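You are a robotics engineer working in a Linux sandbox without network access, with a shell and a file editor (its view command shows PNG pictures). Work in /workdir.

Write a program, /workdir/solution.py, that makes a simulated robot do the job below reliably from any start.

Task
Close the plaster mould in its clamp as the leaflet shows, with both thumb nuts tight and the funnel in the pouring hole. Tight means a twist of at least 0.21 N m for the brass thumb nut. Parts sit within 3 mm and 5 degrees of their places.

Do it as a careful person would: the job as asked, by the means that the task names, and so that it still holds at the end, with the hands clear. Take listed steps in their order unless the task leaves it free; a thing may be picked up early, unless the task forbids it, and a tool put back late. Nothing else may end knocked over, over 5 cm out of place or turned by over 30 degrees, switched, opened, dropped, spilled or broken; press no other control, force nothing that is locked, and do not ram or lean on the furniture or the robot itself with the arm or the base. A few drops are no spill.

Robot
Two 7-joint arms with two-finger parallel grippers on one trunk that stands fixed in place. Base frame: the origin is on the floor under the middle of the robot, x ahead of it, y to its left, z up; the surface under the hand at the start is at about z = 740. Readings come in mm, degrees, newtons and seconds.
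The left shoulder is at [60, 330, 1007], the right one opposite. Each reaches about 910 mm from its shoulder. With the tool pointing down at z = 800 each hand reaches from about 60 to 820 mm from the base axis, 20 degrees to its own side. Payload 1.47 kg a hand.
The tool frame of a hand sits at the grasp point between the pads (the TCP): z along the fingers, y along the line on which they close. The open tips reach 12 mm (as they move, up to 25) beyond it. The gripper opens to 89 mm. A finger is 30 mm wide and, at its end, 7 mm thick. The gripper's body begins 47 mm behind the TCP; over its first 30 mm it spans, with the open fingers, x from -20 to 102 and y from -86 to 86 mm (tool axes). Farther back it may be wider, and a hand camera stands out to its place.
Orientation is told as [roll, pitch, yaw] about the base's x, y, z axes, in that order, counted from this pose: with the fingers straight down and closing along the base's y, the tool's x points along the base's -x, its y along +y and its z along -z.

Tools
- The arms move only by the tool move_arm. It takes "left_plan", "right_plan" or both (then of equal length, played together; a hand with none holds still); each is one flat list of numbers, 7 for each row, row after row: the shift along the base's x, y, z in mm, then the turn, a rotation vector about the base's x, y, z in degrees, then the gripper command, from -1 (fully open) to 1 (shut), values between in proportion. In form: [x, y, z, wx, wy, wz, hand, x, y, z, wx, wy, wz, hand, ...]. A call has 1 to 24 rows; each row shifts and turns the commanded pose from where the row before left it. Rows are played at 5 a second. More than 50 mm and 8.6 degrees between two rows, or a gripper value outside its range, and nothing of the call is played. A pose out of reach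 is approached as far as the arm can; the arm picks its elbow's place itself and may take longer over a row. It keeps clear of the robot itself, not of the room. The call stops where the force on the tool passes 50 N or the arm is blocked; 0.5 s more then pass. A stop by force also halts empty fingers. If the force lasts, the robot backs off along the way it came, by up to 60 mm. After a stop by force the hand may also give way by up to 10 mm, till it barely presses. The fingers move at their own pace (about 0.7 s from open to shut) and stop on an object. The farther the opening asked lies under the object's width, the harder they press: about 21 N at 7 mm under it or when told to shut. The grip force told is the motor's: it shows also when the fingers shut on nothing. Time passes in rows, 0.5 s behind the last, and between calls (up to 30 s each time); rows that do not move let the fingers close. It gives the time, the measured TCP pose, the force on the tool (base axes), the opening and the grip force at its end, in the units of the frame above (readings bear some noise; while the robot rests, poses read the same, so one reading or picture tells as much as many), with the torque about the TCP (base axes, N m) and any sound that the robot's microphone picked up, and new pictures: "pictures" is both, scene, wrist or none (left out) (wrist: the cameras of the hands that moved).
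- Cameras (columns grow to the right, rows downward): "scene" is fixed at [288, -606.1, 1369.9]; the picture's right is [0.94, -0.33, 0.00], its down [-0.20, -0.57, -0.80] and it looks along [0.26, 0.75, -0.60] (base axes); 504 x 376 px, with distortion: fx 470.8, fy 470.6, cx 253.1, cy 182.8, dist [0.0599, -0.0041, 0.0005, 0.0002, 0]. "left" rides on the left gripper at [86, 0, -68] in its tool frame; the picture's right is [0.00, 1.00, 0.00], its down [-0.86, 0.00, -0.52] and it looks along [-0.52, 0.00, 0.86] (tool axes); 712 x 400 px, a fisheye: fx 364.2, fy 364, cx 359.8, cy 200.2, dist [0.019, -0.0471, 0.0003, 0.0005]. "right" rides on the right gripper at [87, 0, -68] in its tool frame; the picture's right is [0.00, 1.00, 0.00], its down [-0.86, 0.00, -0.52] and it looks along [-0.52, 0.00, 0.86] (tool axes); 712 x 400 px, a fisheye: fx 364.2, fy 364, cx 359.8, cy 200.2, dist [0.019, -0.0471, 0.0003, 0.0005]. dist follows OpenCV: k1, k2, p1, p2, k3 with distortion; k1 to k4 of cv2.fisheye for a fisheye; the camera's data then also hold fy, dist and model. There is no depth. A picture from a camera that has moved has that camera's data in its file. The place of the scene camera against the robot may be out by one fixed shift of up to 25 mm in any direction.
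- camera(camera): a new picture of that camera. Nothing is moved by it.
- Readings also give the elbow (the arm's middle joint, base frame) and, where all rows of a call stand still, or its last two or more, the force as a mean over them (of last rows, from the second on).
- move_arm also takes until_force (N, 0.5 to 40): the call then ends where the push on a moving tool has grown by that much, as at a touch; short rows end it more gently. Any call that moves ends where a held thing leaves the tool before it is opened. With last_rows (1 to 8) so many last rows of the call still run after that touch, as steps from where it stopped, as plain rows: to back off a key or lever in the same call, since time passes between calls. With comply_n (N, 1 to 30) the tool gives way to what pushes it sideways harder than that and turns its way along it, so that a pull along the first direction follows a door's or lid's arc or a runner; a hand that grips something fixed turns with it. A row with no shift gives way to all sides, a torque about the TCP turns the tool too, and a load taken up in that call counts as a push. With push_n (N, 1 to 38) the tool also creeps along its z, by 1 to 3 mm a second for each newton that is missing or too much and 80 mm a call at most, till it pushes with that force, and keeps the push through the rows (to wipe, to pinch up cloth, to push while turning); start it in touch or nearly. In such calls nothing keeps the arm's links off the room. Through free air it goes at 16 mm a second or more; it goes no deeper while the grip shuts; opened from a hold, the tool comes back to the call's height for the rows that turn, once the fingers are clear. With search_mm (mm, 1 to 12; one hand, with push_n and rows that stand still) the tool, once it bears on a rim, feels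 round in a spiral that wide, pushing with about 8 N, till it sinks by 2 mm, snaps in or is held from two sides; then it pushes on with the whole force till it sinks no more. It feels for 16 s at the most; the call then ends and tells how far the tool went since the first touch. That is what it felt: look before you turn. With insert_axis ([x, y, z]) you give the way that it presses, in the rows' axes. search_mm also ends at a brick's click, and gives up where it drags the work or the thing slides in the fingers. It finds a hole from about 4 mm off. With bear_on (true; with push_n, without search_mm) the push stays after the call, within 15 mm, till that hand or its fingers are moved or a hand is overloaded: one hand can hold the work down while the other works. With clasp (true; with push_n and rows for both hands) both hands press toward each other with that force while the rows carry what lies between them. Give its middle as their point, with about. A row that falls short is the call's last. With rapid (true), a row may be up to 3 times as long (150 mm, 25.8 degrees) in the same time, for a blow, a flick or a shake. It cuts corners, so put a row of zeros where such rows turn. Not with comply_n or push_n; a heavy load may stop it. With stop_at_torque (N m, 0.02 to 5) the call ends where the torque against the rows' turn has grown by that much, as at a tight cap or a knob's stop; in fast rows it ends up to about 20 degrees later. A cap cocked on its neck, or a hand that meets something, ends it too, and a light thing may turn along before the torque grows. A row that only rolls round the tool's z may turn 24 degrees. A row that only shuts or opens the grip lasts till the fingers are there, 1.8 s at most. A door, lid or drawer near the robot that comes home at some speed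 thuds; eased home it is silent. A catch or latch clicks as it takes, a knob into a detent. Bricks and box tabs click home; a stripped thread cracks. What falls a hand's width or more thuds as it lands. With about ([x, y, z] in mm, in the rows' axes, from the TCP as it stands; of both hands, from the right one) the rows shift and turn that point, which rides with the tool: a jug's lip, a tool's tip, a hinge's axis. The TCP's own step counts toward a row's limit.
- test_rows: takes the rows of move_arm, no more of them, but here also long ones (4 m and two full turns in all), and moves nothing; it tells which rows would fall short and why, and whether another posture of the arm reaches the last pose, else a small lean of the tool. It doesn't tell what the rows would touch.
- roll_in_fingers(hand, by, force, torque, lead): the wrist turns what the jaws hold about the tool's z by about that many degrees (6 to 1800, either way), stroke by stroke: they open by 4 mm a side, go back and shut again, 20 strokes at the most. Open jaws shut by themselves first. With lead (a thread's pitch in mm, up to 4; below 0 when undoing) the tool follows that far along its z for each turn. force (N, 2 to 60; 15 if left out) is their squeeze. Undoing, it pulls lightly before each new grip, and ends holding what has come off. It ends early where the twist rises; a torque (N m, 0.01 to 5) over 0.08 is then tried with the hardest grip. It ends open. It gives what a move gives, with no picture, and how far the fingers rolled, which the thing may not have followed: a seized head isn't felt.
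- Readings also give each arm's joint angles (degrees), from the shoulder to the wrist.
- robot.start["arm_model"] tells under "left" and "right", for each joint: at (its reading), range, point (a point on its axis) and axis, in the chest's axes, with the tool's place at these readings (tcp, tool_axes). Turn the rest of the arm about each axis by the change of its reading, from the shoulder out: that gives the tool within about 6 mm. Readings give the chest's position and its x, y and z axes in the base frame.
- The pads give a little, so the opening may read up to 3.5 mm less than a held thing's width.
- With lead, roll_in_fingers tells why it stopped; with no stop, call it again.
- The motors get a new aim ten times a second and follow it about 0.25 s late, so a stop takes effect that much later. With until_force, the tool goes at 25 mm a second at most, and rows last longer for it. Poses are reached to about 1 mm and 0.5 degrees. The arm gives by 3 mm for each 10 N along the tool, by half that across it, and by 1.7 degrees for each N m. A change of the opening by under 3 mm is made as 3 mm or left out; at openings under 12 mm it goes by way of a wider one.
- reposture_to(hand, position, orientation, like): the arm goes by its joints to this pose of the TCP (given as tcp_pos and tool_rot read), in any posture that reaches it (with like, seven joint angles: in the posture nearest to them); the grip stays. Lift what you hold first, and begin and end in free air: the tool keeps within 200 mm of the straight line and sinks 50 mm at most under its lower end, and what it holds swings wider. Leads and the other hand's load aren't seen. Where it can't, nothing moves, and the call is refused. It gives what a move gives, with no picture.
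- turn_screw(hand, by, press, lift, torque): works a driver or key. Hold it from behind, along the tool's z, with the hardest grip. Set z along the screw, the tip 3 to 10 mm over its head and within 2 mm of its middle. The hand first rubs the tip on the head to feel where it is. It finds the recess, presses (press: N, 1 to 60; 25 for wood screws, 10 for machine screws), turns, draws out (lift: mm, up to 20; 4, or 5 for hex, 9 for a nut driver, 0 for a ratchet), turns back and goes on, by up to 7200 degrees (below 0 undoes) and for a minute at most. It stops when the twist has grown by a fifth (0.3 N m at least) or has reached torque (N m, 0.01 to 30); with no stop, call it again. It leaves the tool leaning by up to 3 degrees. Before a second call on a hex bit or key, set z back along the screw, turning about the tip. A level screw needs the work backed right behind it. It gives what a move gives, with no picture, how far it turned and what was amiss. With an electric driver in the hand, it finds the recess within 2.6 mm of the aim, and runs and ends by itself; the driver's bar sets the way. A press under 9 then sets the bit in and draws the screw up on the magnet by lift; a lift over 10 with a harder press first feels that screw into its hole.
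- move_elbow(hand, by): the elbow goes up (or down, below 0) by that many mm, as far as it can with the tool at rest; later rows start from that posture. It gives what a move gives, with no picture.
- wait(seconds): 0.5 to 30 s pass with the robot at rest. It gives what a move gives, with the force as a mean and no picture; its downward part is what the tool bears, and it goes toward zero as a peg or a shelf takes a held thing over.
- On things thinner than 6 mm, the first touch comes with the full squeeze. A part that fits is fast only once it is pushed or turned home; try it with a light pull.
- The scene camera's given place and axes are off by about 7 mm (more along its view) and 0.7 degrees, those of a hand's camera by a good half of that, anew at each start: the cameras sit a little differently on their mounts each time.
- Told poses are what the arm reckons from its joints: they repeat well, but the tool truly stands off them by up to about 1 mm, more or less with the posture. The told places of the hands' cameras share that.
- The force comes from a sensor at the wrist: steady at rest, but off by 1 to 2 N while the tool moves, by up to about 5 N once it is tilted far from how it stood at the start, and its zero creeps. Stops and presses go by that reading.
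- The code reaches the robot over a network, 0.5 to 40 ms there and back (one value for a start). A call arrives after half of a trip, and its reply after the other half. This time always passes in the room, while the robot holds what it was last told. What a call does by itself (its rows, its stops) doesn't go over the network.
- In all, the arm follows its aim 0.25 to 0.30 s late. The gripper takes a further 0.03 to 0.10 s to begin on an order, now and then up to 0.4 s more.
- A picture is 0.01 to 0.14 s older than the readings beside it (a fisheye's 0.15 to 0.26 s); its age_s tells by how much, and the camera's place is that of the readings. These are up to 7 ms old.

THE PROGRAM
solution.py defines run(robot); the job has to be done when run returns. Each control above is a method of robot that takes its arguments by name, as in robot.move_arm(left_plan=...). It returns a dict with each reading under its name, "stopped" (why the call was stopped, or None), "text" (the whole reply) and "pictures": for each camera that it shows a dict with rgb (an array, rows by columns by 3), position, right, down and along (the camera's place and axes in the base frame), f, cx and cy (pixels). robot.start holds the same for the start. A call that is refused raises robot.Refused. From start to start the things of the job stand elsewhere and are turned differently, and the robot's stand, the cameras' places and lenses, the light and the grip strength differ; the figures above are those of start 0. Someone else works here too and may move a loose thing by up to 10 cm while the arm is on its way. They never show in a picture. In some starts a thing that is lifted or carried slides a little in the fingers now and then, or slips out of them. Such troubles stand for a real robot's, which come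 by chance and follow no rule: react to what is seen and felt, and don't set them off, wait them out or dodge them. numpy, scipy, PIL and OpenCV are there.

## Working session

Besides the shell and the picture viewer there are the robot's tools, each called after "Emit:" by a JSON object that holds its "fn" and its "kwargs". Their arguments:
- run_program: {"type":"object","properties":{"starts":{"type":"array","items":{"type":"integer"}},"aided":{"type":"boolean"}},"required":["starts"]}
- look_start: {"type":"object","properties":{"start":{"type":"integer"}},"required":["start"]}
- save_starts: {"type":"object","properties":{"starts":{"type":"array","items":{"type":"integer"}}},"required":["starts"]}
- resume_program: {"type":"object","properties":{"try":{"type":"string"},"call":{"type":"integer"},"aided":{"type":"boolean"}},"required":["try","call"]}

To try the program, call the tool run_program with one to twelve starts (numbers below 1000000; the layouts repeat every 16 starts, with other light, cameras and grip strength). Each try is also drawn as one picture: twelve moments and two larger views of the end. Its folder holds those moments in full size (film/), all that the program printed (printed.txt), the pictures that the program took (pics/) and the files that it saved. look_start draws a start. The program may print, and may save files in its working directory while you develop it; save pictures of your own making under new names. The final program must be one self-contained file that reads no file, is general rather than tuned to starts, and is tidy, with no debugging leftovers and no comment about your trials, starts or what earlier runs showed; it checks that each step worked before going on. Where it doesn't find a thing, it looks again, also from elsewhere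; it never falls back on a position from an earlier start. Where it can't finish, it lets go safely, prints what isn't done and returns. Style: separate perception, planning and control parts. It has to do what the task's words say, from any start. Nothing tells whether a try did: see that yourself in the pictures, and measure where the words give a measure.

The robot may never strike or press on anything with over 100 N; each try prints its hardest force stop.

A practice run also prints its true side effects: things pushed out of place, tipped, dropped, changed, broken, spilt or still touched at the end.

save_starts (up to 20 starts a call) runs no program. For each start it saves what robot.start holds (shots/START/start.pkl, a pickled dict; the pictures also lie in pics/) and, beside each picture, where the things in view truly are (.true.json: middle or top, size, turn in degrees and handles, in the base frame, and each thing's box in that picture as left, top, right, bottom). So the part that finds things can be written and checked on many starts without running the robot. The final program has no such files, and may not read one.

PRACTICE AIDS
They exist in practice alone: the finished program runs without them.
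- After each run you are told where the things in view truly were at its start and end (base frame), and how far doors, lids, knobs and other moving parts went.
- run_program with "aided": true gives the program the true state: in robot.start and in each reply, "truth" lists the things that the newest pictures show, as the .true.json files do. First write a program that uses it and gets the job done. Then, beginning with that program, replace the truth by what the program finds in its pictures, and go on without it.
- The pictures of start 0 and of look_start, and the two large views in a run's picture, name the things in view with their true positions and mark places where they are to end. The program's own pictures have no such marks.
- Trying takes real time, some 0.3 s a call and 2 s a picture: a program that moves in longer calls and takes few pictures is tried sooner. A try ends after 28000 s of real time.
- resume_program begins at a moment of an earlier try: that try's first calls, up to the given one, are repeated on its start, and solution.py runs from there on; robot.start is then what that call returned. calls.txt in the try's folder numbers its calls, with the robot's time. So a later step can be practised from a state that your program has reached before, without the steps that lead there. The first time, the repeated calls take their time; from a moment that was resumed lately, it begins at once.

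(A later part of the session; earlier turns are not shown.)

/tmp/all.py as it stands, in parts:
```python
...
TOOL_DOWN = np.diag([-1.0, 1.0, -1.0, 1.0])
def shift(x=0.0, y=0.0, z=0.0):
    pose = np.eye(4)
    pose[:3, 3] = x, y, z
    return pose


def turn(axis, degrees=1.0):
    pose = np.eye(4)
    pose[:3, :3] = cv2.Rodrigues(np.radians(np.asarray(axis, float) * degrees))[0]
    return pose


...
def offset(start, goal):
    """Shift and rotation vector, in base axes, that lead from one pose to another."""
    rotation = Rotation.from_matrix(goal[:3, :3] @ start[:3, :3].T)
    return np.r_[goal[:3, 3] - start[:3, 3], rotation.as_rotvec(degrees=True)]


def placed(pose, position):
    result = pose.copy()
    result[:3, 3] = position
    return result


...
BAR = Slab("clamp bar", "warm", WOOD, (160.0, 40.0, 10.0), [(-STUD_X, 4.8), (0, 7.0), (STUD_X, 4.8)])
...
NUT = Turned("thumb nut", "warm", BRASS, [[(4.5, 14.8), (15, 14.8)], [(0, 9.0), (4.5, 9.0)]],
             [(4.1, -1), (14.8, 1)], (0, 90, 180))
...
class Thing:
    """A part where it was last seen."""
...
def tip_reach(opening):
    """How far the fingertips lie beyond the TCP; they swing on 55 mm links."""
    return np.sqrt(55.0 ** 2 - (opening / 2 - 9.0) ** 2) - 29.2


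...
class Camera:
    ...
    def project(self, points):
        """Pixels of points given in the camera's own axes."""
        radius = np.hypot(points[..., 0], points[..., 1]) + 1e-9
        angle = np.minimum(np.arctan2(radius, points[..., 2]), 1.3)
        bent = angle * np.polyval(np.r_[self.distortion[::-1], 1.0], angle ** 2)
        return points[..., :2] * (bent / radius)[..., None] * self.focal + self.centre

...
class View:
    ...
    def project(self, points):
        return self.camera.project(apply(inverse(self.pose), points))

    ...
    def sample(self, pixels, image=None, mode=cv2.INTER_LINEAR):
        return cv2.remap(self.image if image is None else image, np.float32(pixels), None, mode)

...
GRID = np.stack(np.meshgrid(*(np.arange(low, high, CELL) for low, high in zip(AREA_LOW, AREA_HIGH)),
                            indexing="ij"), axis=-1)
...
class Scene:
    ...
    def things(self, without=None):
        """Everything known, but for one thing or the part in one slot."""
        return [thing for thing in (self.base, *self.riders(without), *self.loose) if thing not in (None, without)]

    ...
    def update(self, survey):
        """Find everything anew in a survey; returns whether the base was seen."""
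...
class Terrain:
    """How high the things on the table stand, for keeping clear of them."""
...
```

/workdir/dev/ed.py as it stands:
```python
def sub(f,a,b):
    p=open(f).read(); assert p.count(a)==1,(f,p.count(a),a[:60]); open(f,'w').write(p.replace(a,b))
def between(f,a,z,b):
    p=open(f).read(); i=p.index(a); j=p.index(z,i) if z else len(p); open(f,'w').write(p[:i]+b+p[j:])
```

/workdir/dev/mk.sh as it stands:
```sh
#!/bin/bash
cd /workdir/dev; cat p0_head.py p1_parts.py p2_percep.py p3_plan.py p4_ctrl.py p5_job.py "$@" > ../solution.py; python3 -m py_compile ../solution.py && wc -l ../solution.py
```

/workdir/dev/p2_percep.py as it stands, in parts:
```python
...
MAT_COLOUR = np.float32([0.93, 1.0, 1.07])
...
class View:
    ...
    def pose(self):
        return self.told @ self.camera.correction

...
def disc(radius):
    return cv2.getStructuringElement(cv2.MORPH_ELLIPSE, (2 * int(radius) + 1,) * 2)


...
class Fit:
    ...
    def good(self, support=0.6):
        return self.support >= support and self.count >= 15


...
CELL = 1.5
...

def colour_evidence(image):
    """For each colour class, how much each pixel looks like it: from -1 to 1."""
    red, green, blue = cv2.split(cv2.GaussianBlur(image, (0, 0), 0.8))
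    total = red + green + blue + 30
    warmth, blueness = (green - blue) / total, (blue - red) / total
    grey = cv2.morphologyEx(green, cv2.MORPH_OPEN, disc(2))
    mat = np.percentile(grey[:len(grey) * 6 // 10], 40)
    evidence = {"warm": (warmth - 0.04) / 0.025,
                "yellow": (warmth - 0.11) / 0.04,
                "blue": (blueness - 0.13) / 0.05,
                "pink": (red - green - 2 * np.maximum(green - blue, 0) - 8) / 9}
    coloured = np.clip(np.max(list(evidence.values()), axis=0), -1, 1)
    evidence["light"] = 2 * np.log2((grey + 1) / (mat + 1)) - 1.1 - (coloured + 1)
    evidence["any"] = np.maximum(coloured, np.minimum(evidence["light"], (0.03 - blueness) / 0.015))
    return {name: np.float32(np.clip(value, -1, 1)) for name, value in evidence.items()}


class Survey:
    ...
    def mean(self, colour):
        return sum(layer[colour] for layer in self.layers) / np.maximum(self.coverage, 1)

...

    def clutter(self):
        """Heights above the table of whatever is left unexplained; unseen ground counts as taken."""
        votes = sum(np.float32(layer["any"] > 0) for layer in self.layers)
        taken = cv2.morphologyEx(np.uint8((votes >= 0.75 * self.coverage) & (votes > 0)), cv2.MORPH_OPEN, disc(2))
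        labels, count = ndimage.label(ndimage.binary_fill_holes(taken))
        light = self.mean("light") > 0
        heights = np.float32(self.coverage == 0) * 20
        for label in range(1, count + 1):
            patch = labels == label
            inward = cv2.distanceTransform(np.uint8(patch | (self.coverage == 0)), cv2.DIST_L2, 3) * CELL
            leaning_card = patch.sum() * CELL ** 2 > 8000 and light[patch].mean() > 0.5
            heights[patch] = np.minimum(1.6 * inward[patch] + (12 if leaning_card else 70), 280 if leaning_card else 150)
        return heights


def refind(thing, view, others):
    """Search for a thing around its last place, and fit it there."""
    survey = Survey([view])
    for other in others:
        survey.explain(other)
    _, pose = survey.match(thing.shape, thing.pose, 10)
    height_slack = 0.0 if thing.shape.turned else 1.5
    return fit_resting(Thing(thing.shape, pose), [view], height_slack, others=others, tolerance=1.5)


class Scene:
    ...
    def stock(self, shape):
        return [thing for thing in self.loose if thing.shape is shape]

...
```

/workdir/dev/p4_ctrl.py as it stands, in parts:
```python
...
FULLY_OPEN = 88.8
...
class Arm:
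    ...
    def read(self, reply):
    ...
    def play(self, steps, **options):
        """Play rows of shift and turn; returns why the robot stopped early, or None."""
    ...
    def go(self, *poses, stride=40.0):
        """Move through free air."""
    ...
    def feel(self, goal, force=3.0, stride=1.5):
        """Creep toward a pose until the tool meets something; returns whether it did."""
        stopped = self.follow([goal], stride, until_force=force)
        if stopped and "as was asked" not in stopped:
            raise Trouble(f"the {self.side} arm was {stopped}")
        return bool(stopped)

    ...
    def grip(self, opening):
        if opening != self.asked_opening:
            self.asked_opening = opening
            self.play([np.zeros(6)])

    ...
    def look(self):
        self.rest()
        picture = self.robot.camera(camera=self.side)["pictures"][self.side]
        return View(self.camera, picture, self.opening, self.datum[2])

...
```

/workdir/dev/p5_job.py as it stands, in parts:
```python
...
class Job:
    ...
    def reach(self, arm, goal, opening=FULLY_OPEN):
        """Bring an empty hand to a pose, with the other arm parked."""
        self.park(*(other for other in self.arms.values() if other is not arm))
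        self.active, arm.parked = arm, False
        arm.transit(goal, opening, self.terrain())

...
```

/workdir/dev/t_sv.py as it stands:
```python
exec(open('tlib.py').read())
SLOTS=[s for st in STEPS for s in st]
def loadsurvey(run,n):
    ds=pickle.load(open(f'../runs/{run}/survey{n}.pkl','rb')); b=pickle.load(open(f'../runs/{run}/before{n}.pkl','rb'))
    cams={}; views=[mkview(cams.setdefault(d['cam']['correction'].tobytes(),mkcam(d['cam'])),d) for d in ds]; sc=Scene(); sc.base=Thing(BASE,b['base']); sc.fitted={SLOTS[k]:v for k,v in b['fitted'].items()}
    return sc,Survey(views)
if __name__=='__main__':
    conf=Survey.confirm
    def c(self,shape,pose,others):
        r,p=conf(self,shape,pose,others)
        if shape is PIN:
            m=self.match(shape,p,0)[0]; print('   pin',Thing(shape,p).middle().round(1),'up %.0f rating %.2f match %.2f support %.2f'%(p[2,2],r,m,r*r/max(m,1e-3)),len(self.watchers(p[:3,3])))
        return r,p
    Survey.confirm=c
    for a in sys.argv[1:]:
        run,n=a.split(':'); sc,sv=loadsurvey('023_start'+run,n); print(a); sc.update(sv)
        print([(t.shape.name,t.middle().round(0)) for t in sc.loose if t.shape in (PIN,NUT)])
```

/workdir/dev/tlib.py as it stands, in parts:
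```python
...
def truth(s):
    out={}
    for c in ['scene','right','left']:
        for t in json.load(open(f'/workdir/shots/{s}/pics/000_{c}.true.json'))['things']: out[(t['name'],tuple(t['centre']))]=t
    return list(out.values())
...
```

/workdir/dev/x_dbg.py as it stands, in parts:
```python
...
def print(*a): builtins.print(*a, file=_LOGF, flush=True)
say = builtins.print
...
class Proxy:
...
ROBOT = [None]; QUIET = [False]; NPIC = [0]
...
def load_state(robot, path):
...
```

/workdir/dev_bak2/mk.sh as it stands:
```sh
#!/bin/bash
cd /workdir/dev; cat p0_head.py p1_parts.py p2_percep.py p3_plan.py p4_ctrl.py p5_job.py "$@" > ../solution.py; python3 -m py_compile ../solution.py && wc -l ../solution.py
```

View /tmp/m.png

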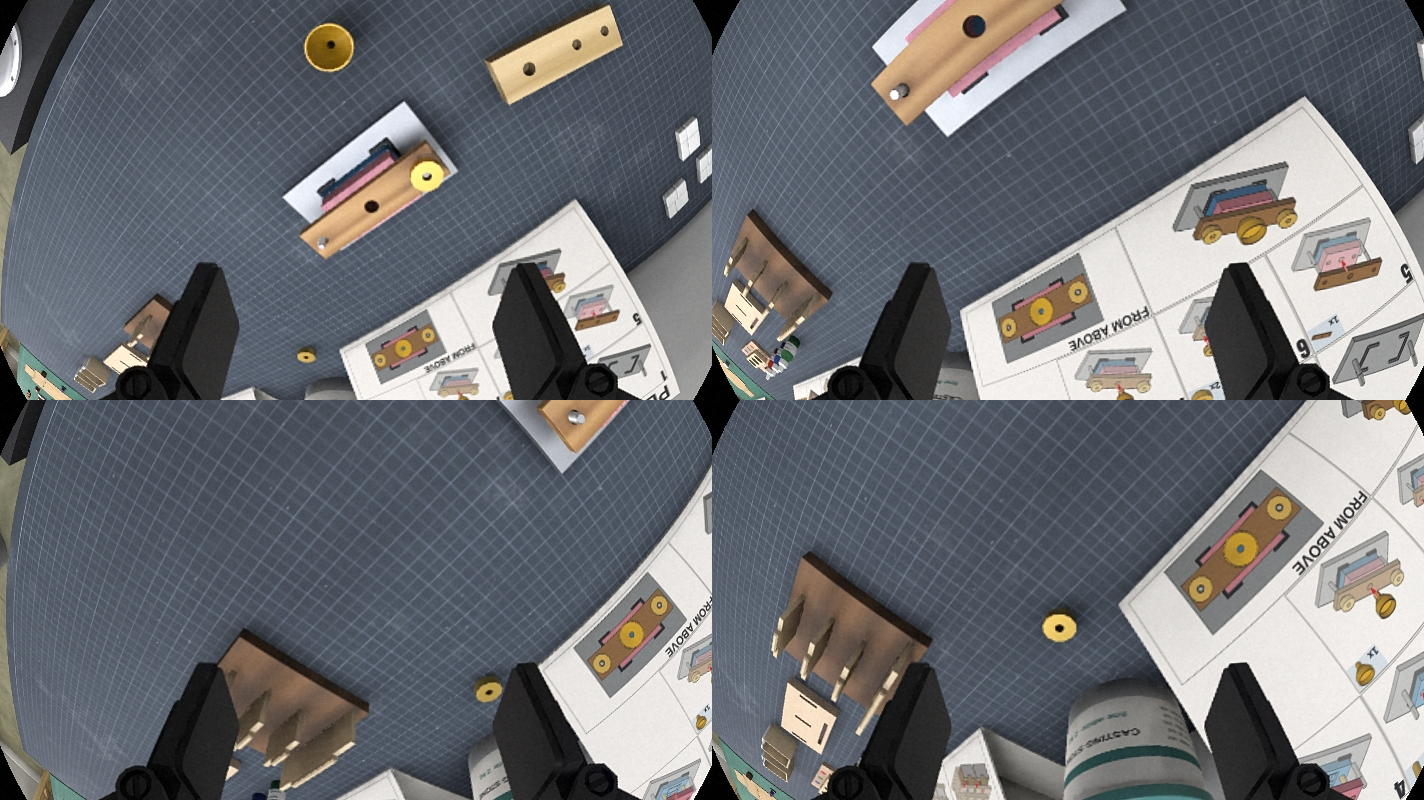

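```bash
cd /workdir/dev; cat > t_cl.py <<'E'
__name__='x'
exec(open('t_sv.py').read())
import glob
for s in range(16):
    out=[]
    for t in truth(s):
        if any(k in t['name'] for k in ('tub','mould leaflet','panel holder')): out.append((t['name'][-12:],t['centre'],t.get('size')))
    print(s,out[:3])
rows=[]
for run,n in (('025_start115',109),('025_start124',109),('025_start127',109),('025_start120',109)):
    sc,sv=loadsurvey(run,n)
    plane=np.dstack([GRID,np.full(GRID.shape[:2],sv.level)])
    acc=0
    for v,sees in zip(sv.views,sv.sees):
        im=cv2.GaussianBlur(v.image,(0,0),1.5)
        b=np.log((im[...,2]+2)/(im[...,0]+2))
        acc=acc+v.sample(v.project(plane),np.float32(b))*sees
    m=acc/np.maximum(sv.coverage,1)
    a=cv2.applyColorMap(np.uint8(np.clip((m+0.2)/0.5*255,0,255)),cv2.COLORMAP_JET)[::-1,::-1]
    rows.append(a)
cv2.imwrite('/tmp/m.png',np.vstack([np.hstack(rows[:2]),np.hstack(rows[2:])]))
E
python3 t_cl.py
```

```text
0 []
1 []
2 [('panel holder', [595.0, -515.0, 748.0], [150.0, 160.0, 16.0])]
3 []
4 []
5 [('panel holder', [645.0, -465.0, 748.0], [150.0, 160.0, 16.0])]
6 [('panel holder', [595.0, -415.0, 748.0], [150.0, 160.0, 16.0])]
7 [('panel holder', [595.0, -415.0, 748.0], [150.0, 160.0, 16.0])]
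8 []
9 []
10 [('panel holder', [595.0, -465.0, 748.0], [150.0, 160.0, 16.0]), ('ould leaflet', [849.0, 69.0, 873.0], [420.0, 193.0, 265.0])]
11 [('ould leaflet', [872.0, -45.0, 873.0], [420.0, 193.0, 265.0])]
12 [('panel holder', [595.0, -465.0, 748.0], [150.0, 160.0, 16.0])]
13 [('panel holder', [595.0, -515.0, 748.0], [150.0, 160.0, 16.0]), ('ng stone tub', [900.0, -395.0, 813.0], [146.0, 146.0, 147.0])]
14 []
15 [('panel holder', [645.0, -515.0, 748.0], [150.0, 160.0, 16.0])]
```

View /tmp/m.png

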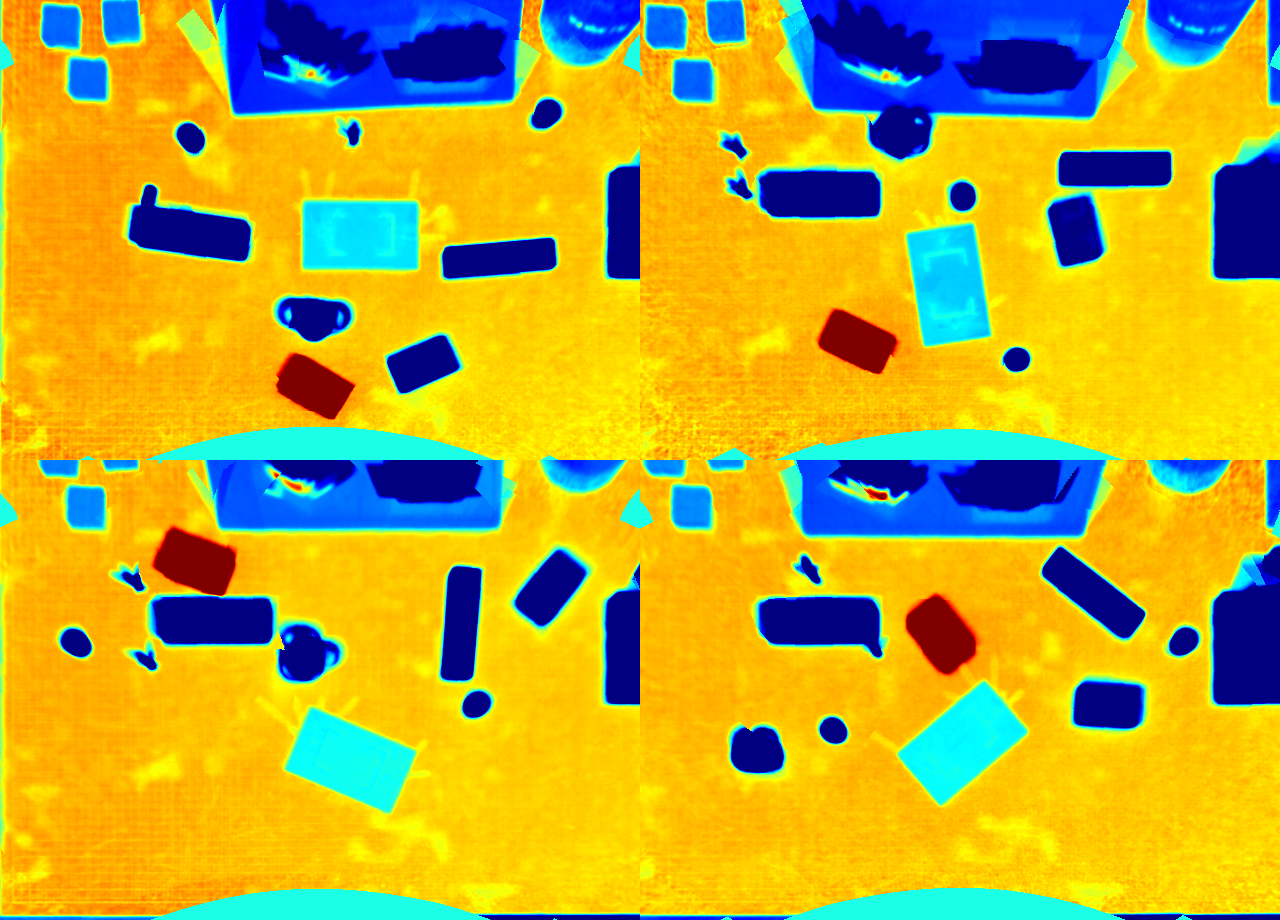

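```bash
cd /workdir; rm -rf dev_bak3; mkdir dev_bak3; cp dev/p*.py dev/x_dbg.py dev_bak3/; cd dev; cat ed.py; cat > e5.py <<'E'
from ed import *
sub('p2_percep.py','''    evidence["any"] = np.maximum(coloured, np.minimum(evidence["light"], (0.03 - blueness) / 0.015))
''','''    tint = np.log(cv2.GaussianBlur(image / MAT_COLOUR + 2, (0, 0), 1.5)) @ (-1, 0, 1)
    evidence["any"] = np.maximum(coloured, (np.abs(tint) - 0.09) / 0.04)
''')
between('p2_percep.py','    def clutter(self):','\n\ndef refind','''    def clutter(self):
        """Heights above the table of whatever is left unexplained; unseen ground counts as taken.

        A wide white patch is a leaflet, which leans back. Other things count as tall as they are wide.
        """
        votes = sum(np.float32(layer["any"] > 0) for layer in self.layers)
        taken = cv2.morphologyEx(np.uint8((votes >= 0.75 * self.coverage) & (votes > 0)), cv2.MORPH_OPEN, disc(2))
        taken = ndimage.binary_fill_holes(taken)
        inward = cv2.distanceTransform(np.uint8(taken | (self.coverage == 0)), cv2.DIST_L2, 3) * CELL
        heights = np.float32(self.coverage == 0) * 20
        for patch in patches(ndimage.binary_opening(taken, np.ones((1, int(180 / CELL))))):
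            if np.mean(self.mean("light")[patch] > 0) > 0.4:
                leaflet = taken & (cv2.dilate(np.uint8(patch), disc(25 / CELL)) > 0)
                heights[leaflet] = np.minimum(12 + 1.6 * inward[leaflet], 280)
                taken &= ~leaflet
        for patch in patches(taken):
            height = np.clip(2.4 * inward[patch].max(), 40, 150)
            np.maximum(heights, cv2.dilate(np.float32(patch * height), disc(height / 40)), out=heights)
        return heights
''')
sub('p2_percep.py','''def colour_evidence(image):''','''def patches(mask):
    labels, count = ndimage.label(mask)
    return [labels == label for label in range(1, count + 1)]


def colour_evidence(image):''')
E
python3 e5.py; sed -n '/def clutter/,/def refind/p' p2_percep.py | tail -8; ls ../runs/023_start*/survey109.pkl ../runs/025_start*/survey109.pkl ../runs/02[35]_start*/before109.pkl | wc -l; ls ../runs/023_start98 | grep -v '^f'
```

```text
def sub(f,a,b):
    p=open(f).read(); assert p.count(a)==1,(f,p.count(a),a[:60]); open(f,'w').write(p.replace(a,b))
def between(f,a,z,b):
    p=open(f).read(); i=p.index(a); j=p.index(z,i) if z else len(p); open(f,'w').write(p[:i]+b+p[j:])
                taken &= ~leaflet
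        for patch in patches(taken):
            height = np.clip(2.4 * inward[patch].max(), 40, 150)
            np.maximum(heights, cv2.dilate(np.float32(patch * height), disc(height / 40)), out=heights)
        return heights


def refind(thing, view, others):
48
before109.pkl
before226.pkl
before278.pkl
before330.pkl
before382.pkl
before434.pkl
calls.txt
log.txt
pics
printed.txt
solution.py
state109.pkl
state141.pkl
state173.pkl
state226.pkl
state278.pkl
state330.pkl
state382.pkl
state434.pkl
state468.pkl
state502.pkl
state535.pkl
state572.pkl
state596.pkl
state633.pkl
state647.pkl
state664.pkl
state678.pkl
state695.pkl
state727.pkl
survey109.pkl
survey226.pkl
survey278.pkl
survey330.pkl
survey382.pkl
survey434.pkl
```

```bash
cd /workdir/dev; cat > t_cl.py <<'E'
__name__='x'
exec(open('t_sv.py').read())
import glob,os
runs=sorted(glob.glob('../runs/02[35]_start*'))
part=int(sys.argv[1]); rows=[]
for r in runs[part*12:part*12+12]:
    run=os.path.basename(r)
    sc,sv=loadsurvey(run,109); sc.update(sv)
    T=Terrain(sc.clutter,sc.things())
    im=np.uint8(np.clip(T.heights*1.5,0,255)); im=cv2.applyColorMap(im,cv2.COLORMAP_JET)[::-1,::-1]
    im=cv2.resize(im,None,fx=0.7,fy=0.7,interpolation=cv2.INTER_AREA); cv2.putText(im,run[9:]+' n%d'%len(sc.loose),(5,310),0,0.6,(255,255,255),1); rows.append(im)
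cv2.imwrite(f'/tmp/m{part}.png',np.vstack([np.hstack(rows[k:k+3]) for k in range(0,12,3)]))
E
(python3 t_cl.py 0 & python3 t_cl.py 1; wait)
```

```text
(no output)
```

View /tmp/m0.png

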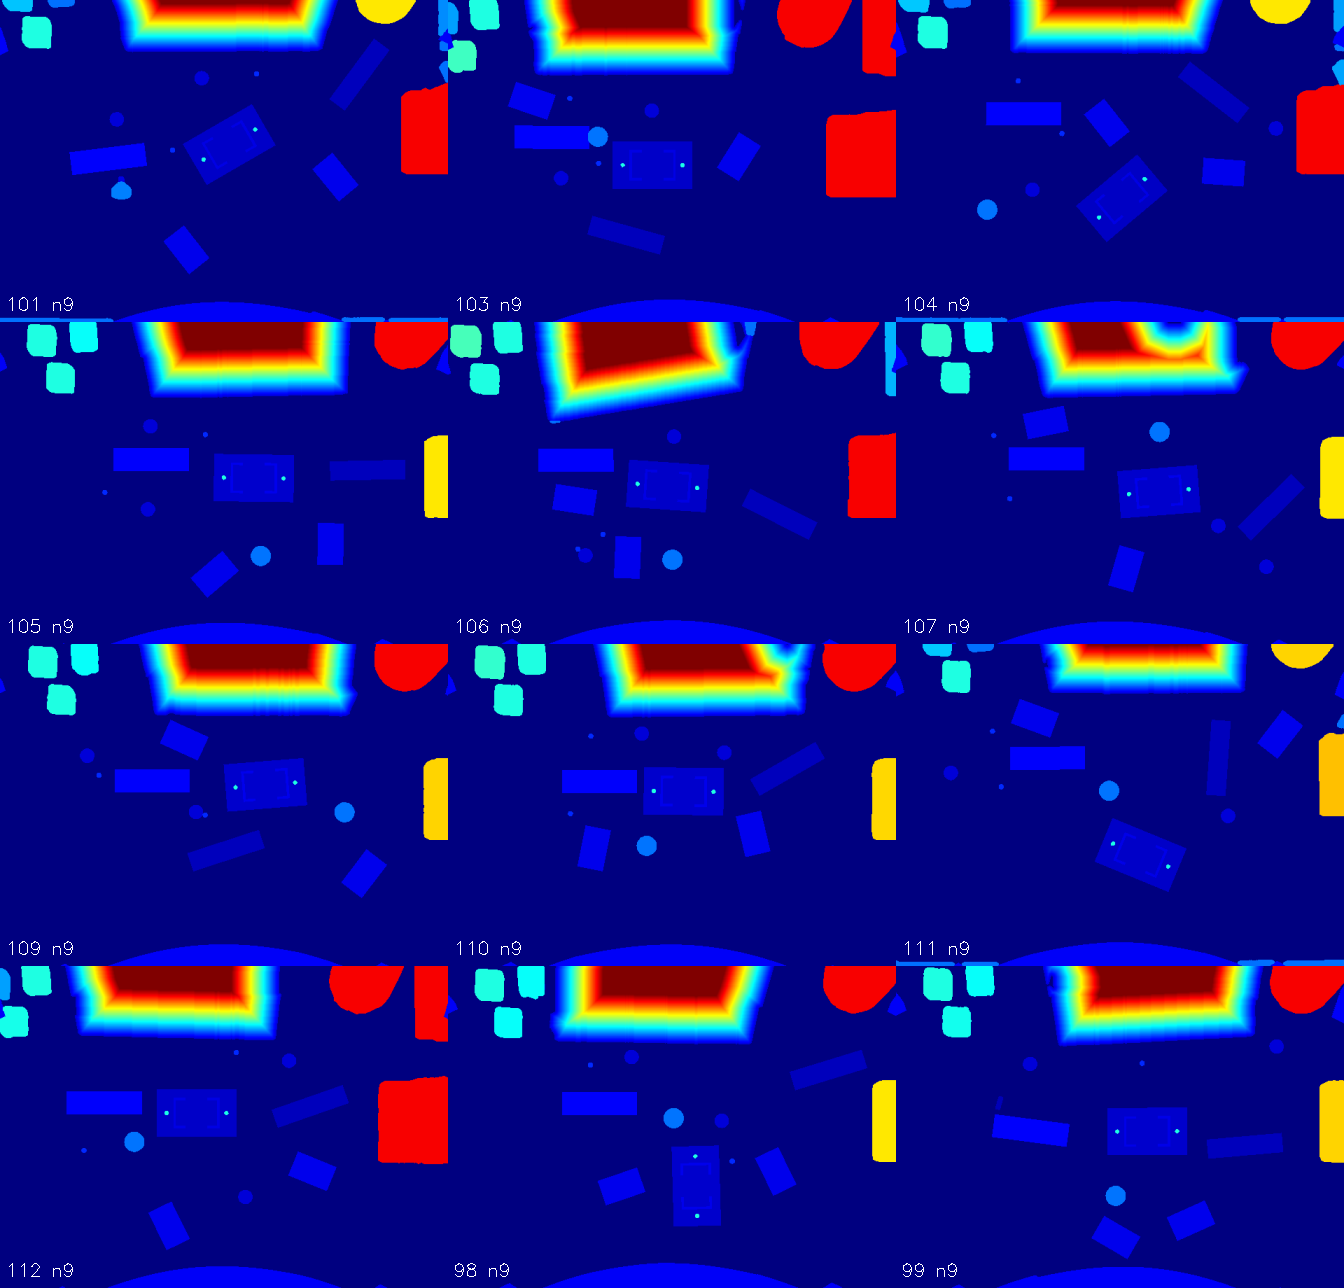

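View /tmp/m1.png

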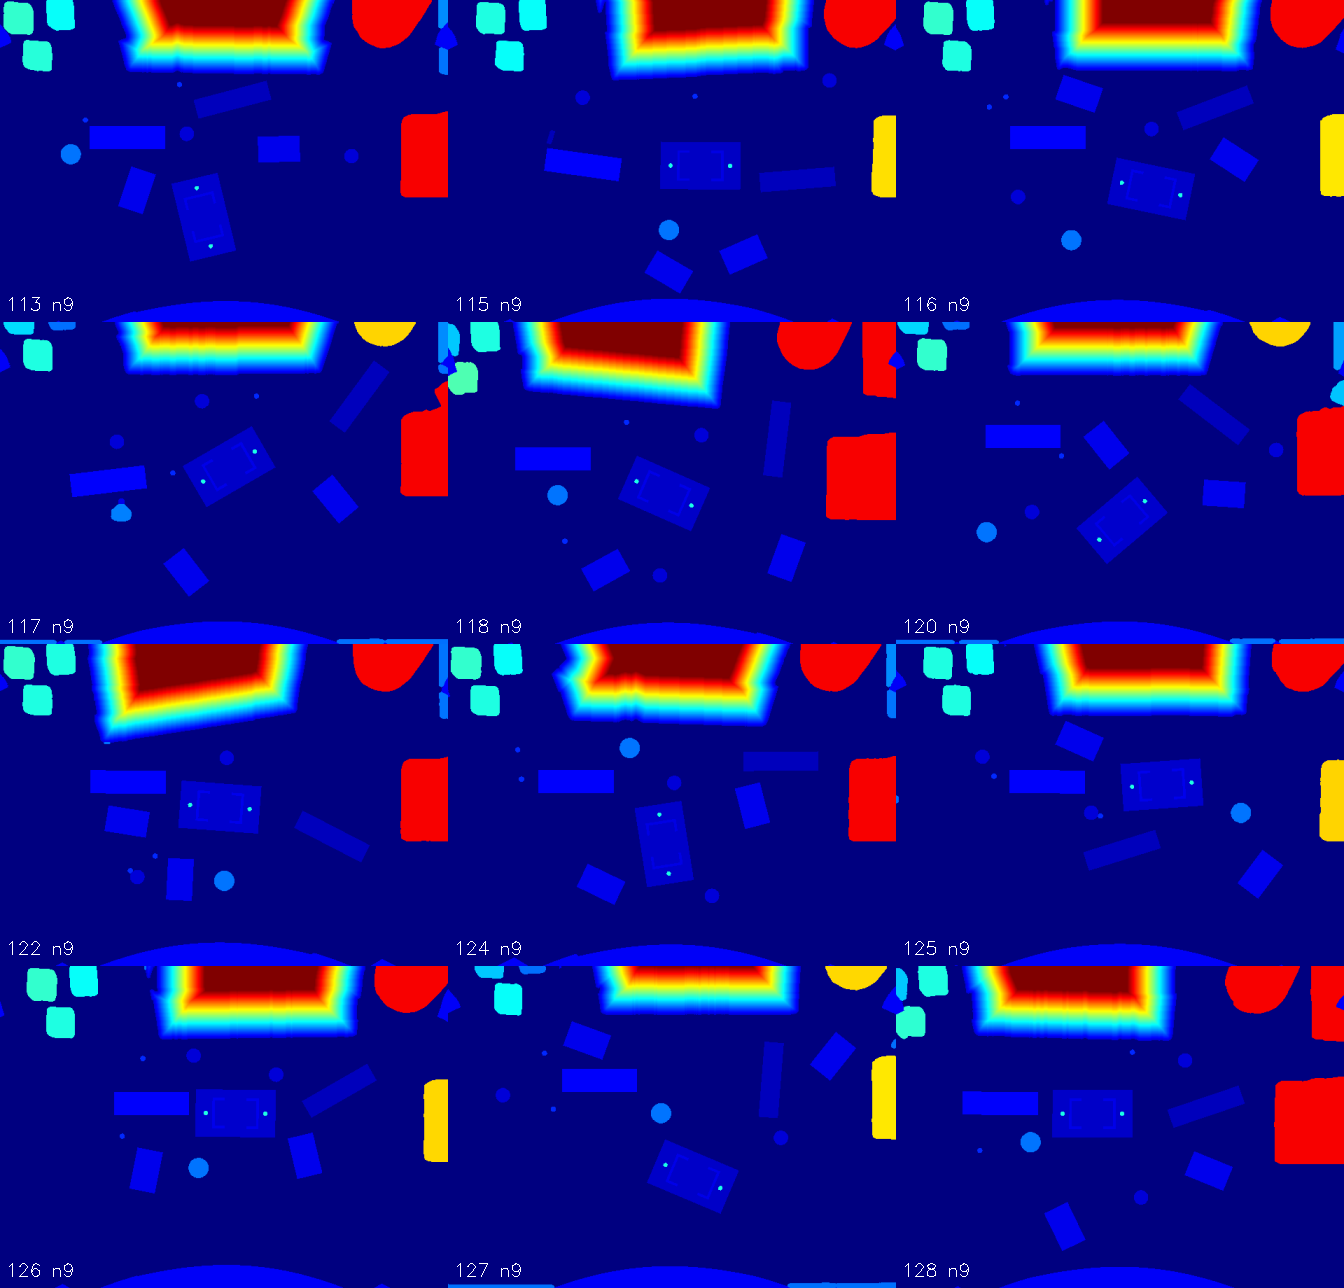

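```bash
cd /workdir/dev; python3 - <<'E'
from ed import *
sub('p2_percep.py','np.clip(2.4 * inward[patch].max(), 40, 150)','np.clip(3.5 * inward[patch].max(), 40, 150)')
sub('p2_percep.py','Other things count as tall as they are wide.','Other things count as taller than wide.')
E
cat > x_t.py <<'E'
def run(robot):
    ROBOT[0] = robot = Proxy(robot)
    job, _ = load_state(robot, '/workdir/runs/025_start124/state364.pkl')
    arm = job.arms['right']
    def drag(thing, top, by, force, yaw):
        tool = placed(turn(Z, yaw) @ TOOL_DOWN, thing.pose[:3, 3] + (top + tip_reach(0)) * Z)
        job.reach(arm, shift(z=60) @ tool, 0)
        say('touch', arm.feel(shift(z=-4) @ tool, 3.0, 3.0), offset(tool, arm.pose).round(1))
        n = int(np.linalg.norm(by) / 4)
        r = arm.play([np.r_[by, 0, 0, 0, 0] / n] * n, push_n=force, insert_axis=[0, 0, -1])
        say('drag', r, offset(tool, arm.pose).round(1), arm.force)
        arm.aim = arm.pose
        arm.go(shift(z=70) @ arm.pose, stride=10)
        arm.grip(FULLY_OPEN); v = arm.look()
        p = thing.pose
        for share in (0, 0.5, 1):
            f = refind(Thing(thing.shape, shift(*np.multiply(by, share)) @ p), v, job.scene.things(thing))
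            say(share, offset(p, f.pose).round(1), f.support)
            if f.good(): thing.pose = f.pose
    bar = job.scene.stock(BAR)[0]
    drag(bar, 10, (-30, 0), 5, -90)
    nut = job.scene.stock(NUT)[0]
    drag(nut, 15, (0, -30), 5, -10)
E
./mk.sh x_dbg.py x_t.py
```

```text
1854 ../solution.py
```

Emit:
{"fn": "resume_program", "kwargs": {"try": "025_start124", "call": 364}}

```text
start 124: the program ran to its end; ended at 508 s after 24 calls; force stops 0; side effects: none; picture: runs/027_start124/film.png
truly, at the start (base frame, mm): mould clamp base middle [501.0, 16.0, 774.0], turned 9.0 degrees; blue mould half middle [415.0, 152.0, 749.0], turned -116.0 degrees; pink mould half middle [583.0, -173.0, 749.0], turned -166.0 degrees; clamp bar middle [678.0, -234.0, 745.0], turned -90.0 degrees; brass guide pin middle [704.0, 330.0, 754.0], turned 136.0 degrees; brass guide pin middle [641.0, 322.0, 754.0], turned 8.0 degrees; small yellow funnel middle [707.0, 90.0, 760.0], turned -11.0 degrees; brass thumb nut middle [389.0, -86.0, 747.0], turned 119.0 degrees; brass thumb nut middle [632.0, -5.0, 747.0], turned -157.0 degrees; pin holder middle [635.0, 205.0, 750.0], turned -90.0 degrees
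truly, at the end (base frame, mm): mould clamp base middle [501.0, 16.0, 774.0], turned 9.0 degrees; blue mould half middle [502.0, 16.0, 761.0], turned 9.0 degrees; pink mould half middle [501.0, 17.0, 779.0], turned -171.0 degrees; clamp bar middle [702.0, -159.0, 745.0], turned -90.0 degrees; brass guide pin middle [534.0, 21.0, 772.0], turned 159.0 degrees; brass guide pin middle [469.0, 11.0, 772.0], turned 18.0 degrees; small yellow funnel middle [707.0, 90.0, 760.0], turned -11.0 degrees; brass thumb nut middle [389.0, -86.0, 747.0], turned 119.0 degrees; brass thumb nut middle [634.0, -31.0, 747.0], turned -157.0 degrees; mould leaflet middle [860.0, 6.0, 873.0], turned -92.0 degrees; pin holder middle [635.0, 205.0, 750.0], turned -90.0 degrees; sealed casting stone tub middle [900.0, -345.0, 813.0], turned -98.0 degrees; short upright panel middle [616.0, -465.0, 778.0], turned -90.0 degrees; long back panel middle [658.0, -465.0, 778.0], turned -90.0 degrees; panel holder middle [595.0, -465.0, 748.0], turned -90.0 degrees
touch True [ 0.5 -0.2 -0.4  0.   0.  -0.1]
drag None [-28.6  -0.3  -0.4  -0.   -0.3  -0.1] [0.6 0.2 5.2]
0 [-15.    1.5   0.    0.    0.    0. ] 0.0
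0.5 [-28.4   1.   -0.1   0.    0.   -1.2] 1.0
1 [-28.4   1.   -0.1   0.    0.   -1.2] 1.0
touch True [-0.2 -0.1 -0.5 -0.1 -0.2 -0.1]
drag None [  1.1 -28.2  -0.3   0.3  -0.5  -0.1] [0.2 2.9 4.6]
0 [  3.8 -17.4   0.    0.    0.    0. ] 0.07575757575757576
0.5 [  2.2 -26.1   0.    0.    0.    0. ] 0.9323308270676691
1 [  2.2 -26.1   0.    0.    0.    0. ] 0.9323308270676691
```

```bash
cd /workdir/runs; for d in 0[12]*_start*; do f=$d/log.txt; [ -f $f ] || f=$d/printed.txt; grep -B6 'left the tool\|has slipped' $f 2>/dev/null | grep -v '^Setback' | grep 'hand d=\|left the tool\|slipped' | cut -c1-110 | sed "s/^/$d /"; done | cut -c1-150 | head -60; grep -h 'slid \[' 02[35]_start*/log.txt | wc -l; cat 02[35]_start*/log.txt | grep -c '^\[[0-9]*\] [a-z]*:[lr]'
```

```text
023_start109    [357] f047_pin hand d=[ 0.03  0.03  0.01  0.   -0.    0.  ] s=0.28 n=19
023_start109    [361] f048_pin hand d=[-0.03  0.02 -0.31  0.    0.01  0.  ] s=0.28 n=19
023_start109    [361] f049_pin hand d=[-0.65  0.02  0.34  0.    0.96  0.  ] s=0.33 n=23
023_start109 [361] TROUBLE the guide pin has slipped
023_start109 Looking again, as the guide pin has slipped.
023_start109    [430] f057_pin hand d=[-0.11  0.07  0.   -0.    0.01  0.  ] s=0.29 n=20
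023_start109    [434] f058_pin hand d=[-0.02  0.01 -0.21  0.    0.01 -0.  ] s=0.23 n=16
023_start109    [434] f059_pin hand d=[-0.05  0.01 -0.01  0.    1.18 -0.  ] s=0.23 n=16
023_start109 [434] TROUBLE the guide pin has slipped
023_start109 Looking again, as the guide pin has slipped.
023_start109    [503] f067_pin hand d=[-0.34  0.   -0.02 -0.01 -0.   -0.  ] s=0.35 n=24
023_start109    [507] f068_pin hand d=[-0.03  0.02 -0.23  0.    0.01  0.  ] s=0.32 n=22
023_start109    [507] f069_pin hand d=[-0.62  0.02  0.52 -0.    1.59  0.  ] s=0.33 n=23
023_start109 [507] TROUBLE the guide pin has slipped
023_start109 Looking again, as the guide pin has slipped.
023_start109    [577] f077_pin hand d=[ 0.16  0.02  0.04 -0.04 -0.03  0.  ] s=0.39 n=27
023_start109    [581] f078_pin hand d=[ 0.07  0.02  0.88  0.    0.   -0.  ] s=0.29 n=20
023_start109    [581] f079_pin hand d=[-0.12  0.02  1.23  0.    0.76  0.  ] s=0.29 n=20
023_start109 [581] TROUBLE the guide pin has slipped
023_start109 Looking again, as the guide pin has slipped.
023_start110    [211] f020_pin hand d=[-0.16 -0.01 -0.01 -0.01 -0.   -0.  ] s=0.43 n=30
023_start110 [213] TROUBLE the left arm was stopped in row 4 (left hand): the held thing left the tool; the commanded pose 
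023_start110 Looking again, as the left arm was stopped in row 4 (left hand): the held thing left the tool; the commanded p
023_start110    [325] f044_pin hand d=[ 0.61 -0.06  0.05  0.01  0.    0.  ] s=0.39 n=27
023_start110 [326] TROUBLE the left arm was stopped in row 5 (left hand): the held thing left the tool; the commanded pose 
023_start110 Looking again, as the left arm was stopped in row 5 (left hand): the held thing left the tool; the commanded p
023_start110    [475] f081_bar hand d=[ 0.41 -0.06  0.12  0.   -0.29  0.2 ] s=0.93 n=140
023_start110 [477] TROUBLE the right arm was stopped in row 14 (right hand): the held thing left the tool; the commanded po
023_start110 Looking again, as the right arm was stopped in row 14 (right hand): the held thing left the tool; the commande
023_start99    [298] f038_pin hand d=[ 0. -0. -0.  0. -0.  0.] s=0.00 n=0
023_start99    [303] f039_pin hand d=[ 0. -0.  0. -0.  0.  0.] s=0.00 n=0
023_start99    [303] f040_pin hand d=[ 0. -0.  0. -0.  0.  0.] s=0.00 n=0
023_start99 [303] TROUBLE the guide pin has slipped
023_start99 Looking again, as the guide pin has slipped.
023_start99    [309] f041_pin hand d=[-0.03 -0.   -0.25  0.   -0.    0.01] s=0.19 n=13
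023_start99    [309] f042_pin hand d=[-0.32 -0.   -0.01  0.    0.25  0.01] s=0.21 n=14
023_start99 [309] TROUBLE the guide pin has slipped
023_start99 Looking again, as the guide pin has slipped.
023_start99    [314] f043_pin hand d=[-0.02 -0.01 -0.2   0.   -0.    0.02] s=0.19 n=13
023_start99    [314] f044_pin hand d=[-0.25 -0.01 -0.02  0.    0.18  0.02] s=0.19 n=13
023_start99 [314] TROUBLE the guide pin has slipped
023_start99 Looking again, as the guide pin has slipped.
023_start99    [319] f045_pin hand d=[-0.03 -0.01 -0.27  0.   -0.    0.01] s=0.19 n=13
023_start99    [319] f046_pin hand d=[-0.3  -0.01 -0.03  0.    0.15  0.02] s=0.19 n=13
023_start99 [319] TROUBLE the guide pin has slipped
023_start99 Looking again, as the guide pin has slipped.
023_start99    [324] f047_pin hand d=[-0.02 -0.01 -0.17  0.   -0.    0.01] s=0.19 n=13
023_start99    [324] f048_pin hand d=[-0.23 -0.01  0.02  0.    0.09  0.01] s=0.21 n=14
023_start99 [324] TROUBLE the guide pin has slipped
023_start99 Looking again, as the guide pin has slipped.
023_start99    [329] f049_pin hand d=[-0.03 -0.01 -0.28  0.   -0.    0.01] s=0.19 n=13
023_start99    [329] f050_pin hand d=[-0.27 -0.01 -0.05  0.    0.02  0.01] s=0.19 n=13
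023_start99 [329] TROUBLE the guide pin has slipped
023_start99 Looking again, as the guide pin has slipped.
023_start99    [334] f051_pin hand d=[-0.03 -0.01 -0.31  0.   -0.01  0.02] s=0.19 n=13
023_start99    [334] f052_pin hand d=[-0.22 -0.01 -0.13  0.   -0.04  0.02] s=0.19 n=13
023_start99 [334] TROUBLE the guide pin has slipped
023_start99 Looking again, as the guide pin has slipped.
023_start99    [339] f053_pin hand d=[-0.03  0.01 -0.24  0.   -0.   -0.01] s=0.19 n=13
023_start99    [339] f054_pin hand d=[-0.28  0.01 -0.03  0.    0.07 -0.01] s=0.19 n=13
24
262
```

```bash
cd /workdir/runs; for d in 02[35]_start*; do echo -n "$d: "; awk '/^\[[0-9]*\] [a-z]*:[lr]/{p=$2} /slid \[/{s=$0; sub(/.*slid /,"",s); printf "%s %s; ", p, s} /left the tool/&&!/^Setback|^Looking/{printf "%s SLIP; ",p}' $d/log.txt | tr -s ' ' | cut -c1-330; echo; done; ls -d 0[01]*_start* | tr '\n' ' '
```

```text
023_start101: 
023_start103: nut:l [ 0.2 -0. 3.4 -0. -0. 0. ] s0.68; 

023_start104: 
023_start105: pin:l [-1.1 -0. 1.4 0. -0.6 -0. ] s0.93; 

023_start106: pin:l [-1.5 -0. 1.6 -0. -0.5 -0. ] s0.83; 

023_start107: pin:l [ 0.1 -0. 1.3 0. -0. 0. ] s0.67; 

023_start109: pin:r [-1.5 -0. -0.6 -0. -2. -0. ] s0.41; pin:r [-1.2 0. 1.1 0. 0.3 0. ] s0.55; pin:r [ 0.1 0. 1.4 -0. -0. 0. ] s0.54; pin:r [-1.9 0. 1. -0. -2.4 -0. ] s0.39; 

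023_start110: pin:l SLIP; pin:l SLIP; pink:r [ 0.2 -0. 4.2 -0. 0.1 -0. ] s0.86; bar:r SLIP; nut:r [-0.3 0. 7.4 0. 0.6 -0. ] s0.74; nut:l [-1.7 0. 3. 0. -3.1 0. ] s0.85; 

023_start111: blue:r [ 0. 0. 4.8 0. -0.3 -0.1] s0.95; 

023_start112: bar:r [-0.5 -0. 5.2 0. -0.6 -0. ] s0.92; 

023_start98: nut:l [-1.6 -0. 1.6 -0. -0.7 0. ] s0.69; 

023_start99: pin:r [-1.3 -0. 1.3 0. 1.9 -0. ] s0.67; 

025_start113: 
025_start115: bar:r [-0.8 -0.1 1.2 -0. -0.5 0.1] s0.91; 

025_start116: 
025_start117: blue:l [ 0.3 -0. 2.5 0. 0.3 -0. ] s0.95; pin:r [-0.3 0. 1.9 0. 0. 0. ] s0.69; bar:r [-0.3 0. 4.7 -0. -0.6 -0. ] s0.92; nut:l SLIP; nut:r SLIP; nut:l SLIP; nut:l [-0. -0. 3.5 -0. 0. 0. ] s1.00; nut:l [-0. 0. 2.7 -0. 0. 0. ] s1.00; nut:l SLIP; 

025_start118: bar:r [-0.7 0. 0.7 0. -0.8 -0.1] s0.83; 

025_start120: 
025_start122: 
025_start124: 
025_start125: 
025_start126: bar:r [-0.8 0. 4.6 0. -0.6 0. ] s0.93; 

025_start127: 
025_start128: bar:r [-1.4 -0.1 2.2 -0. -0.8 0.2] s0.95; 

002_start1 003_start2 004_start11 005_start11 006_start11 007_start0 008_start3 008_start5 009_start0 009_start1 009_start10 009_start11 009_start12 009_start13 009_start2 009_start4 009_start6 009_start7 009_start8 009_start9 010_start12 011_start12 012_start12 013_start12 014_start12 015_start12 016_start12 017_start12 018_start12 019_start12 
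```

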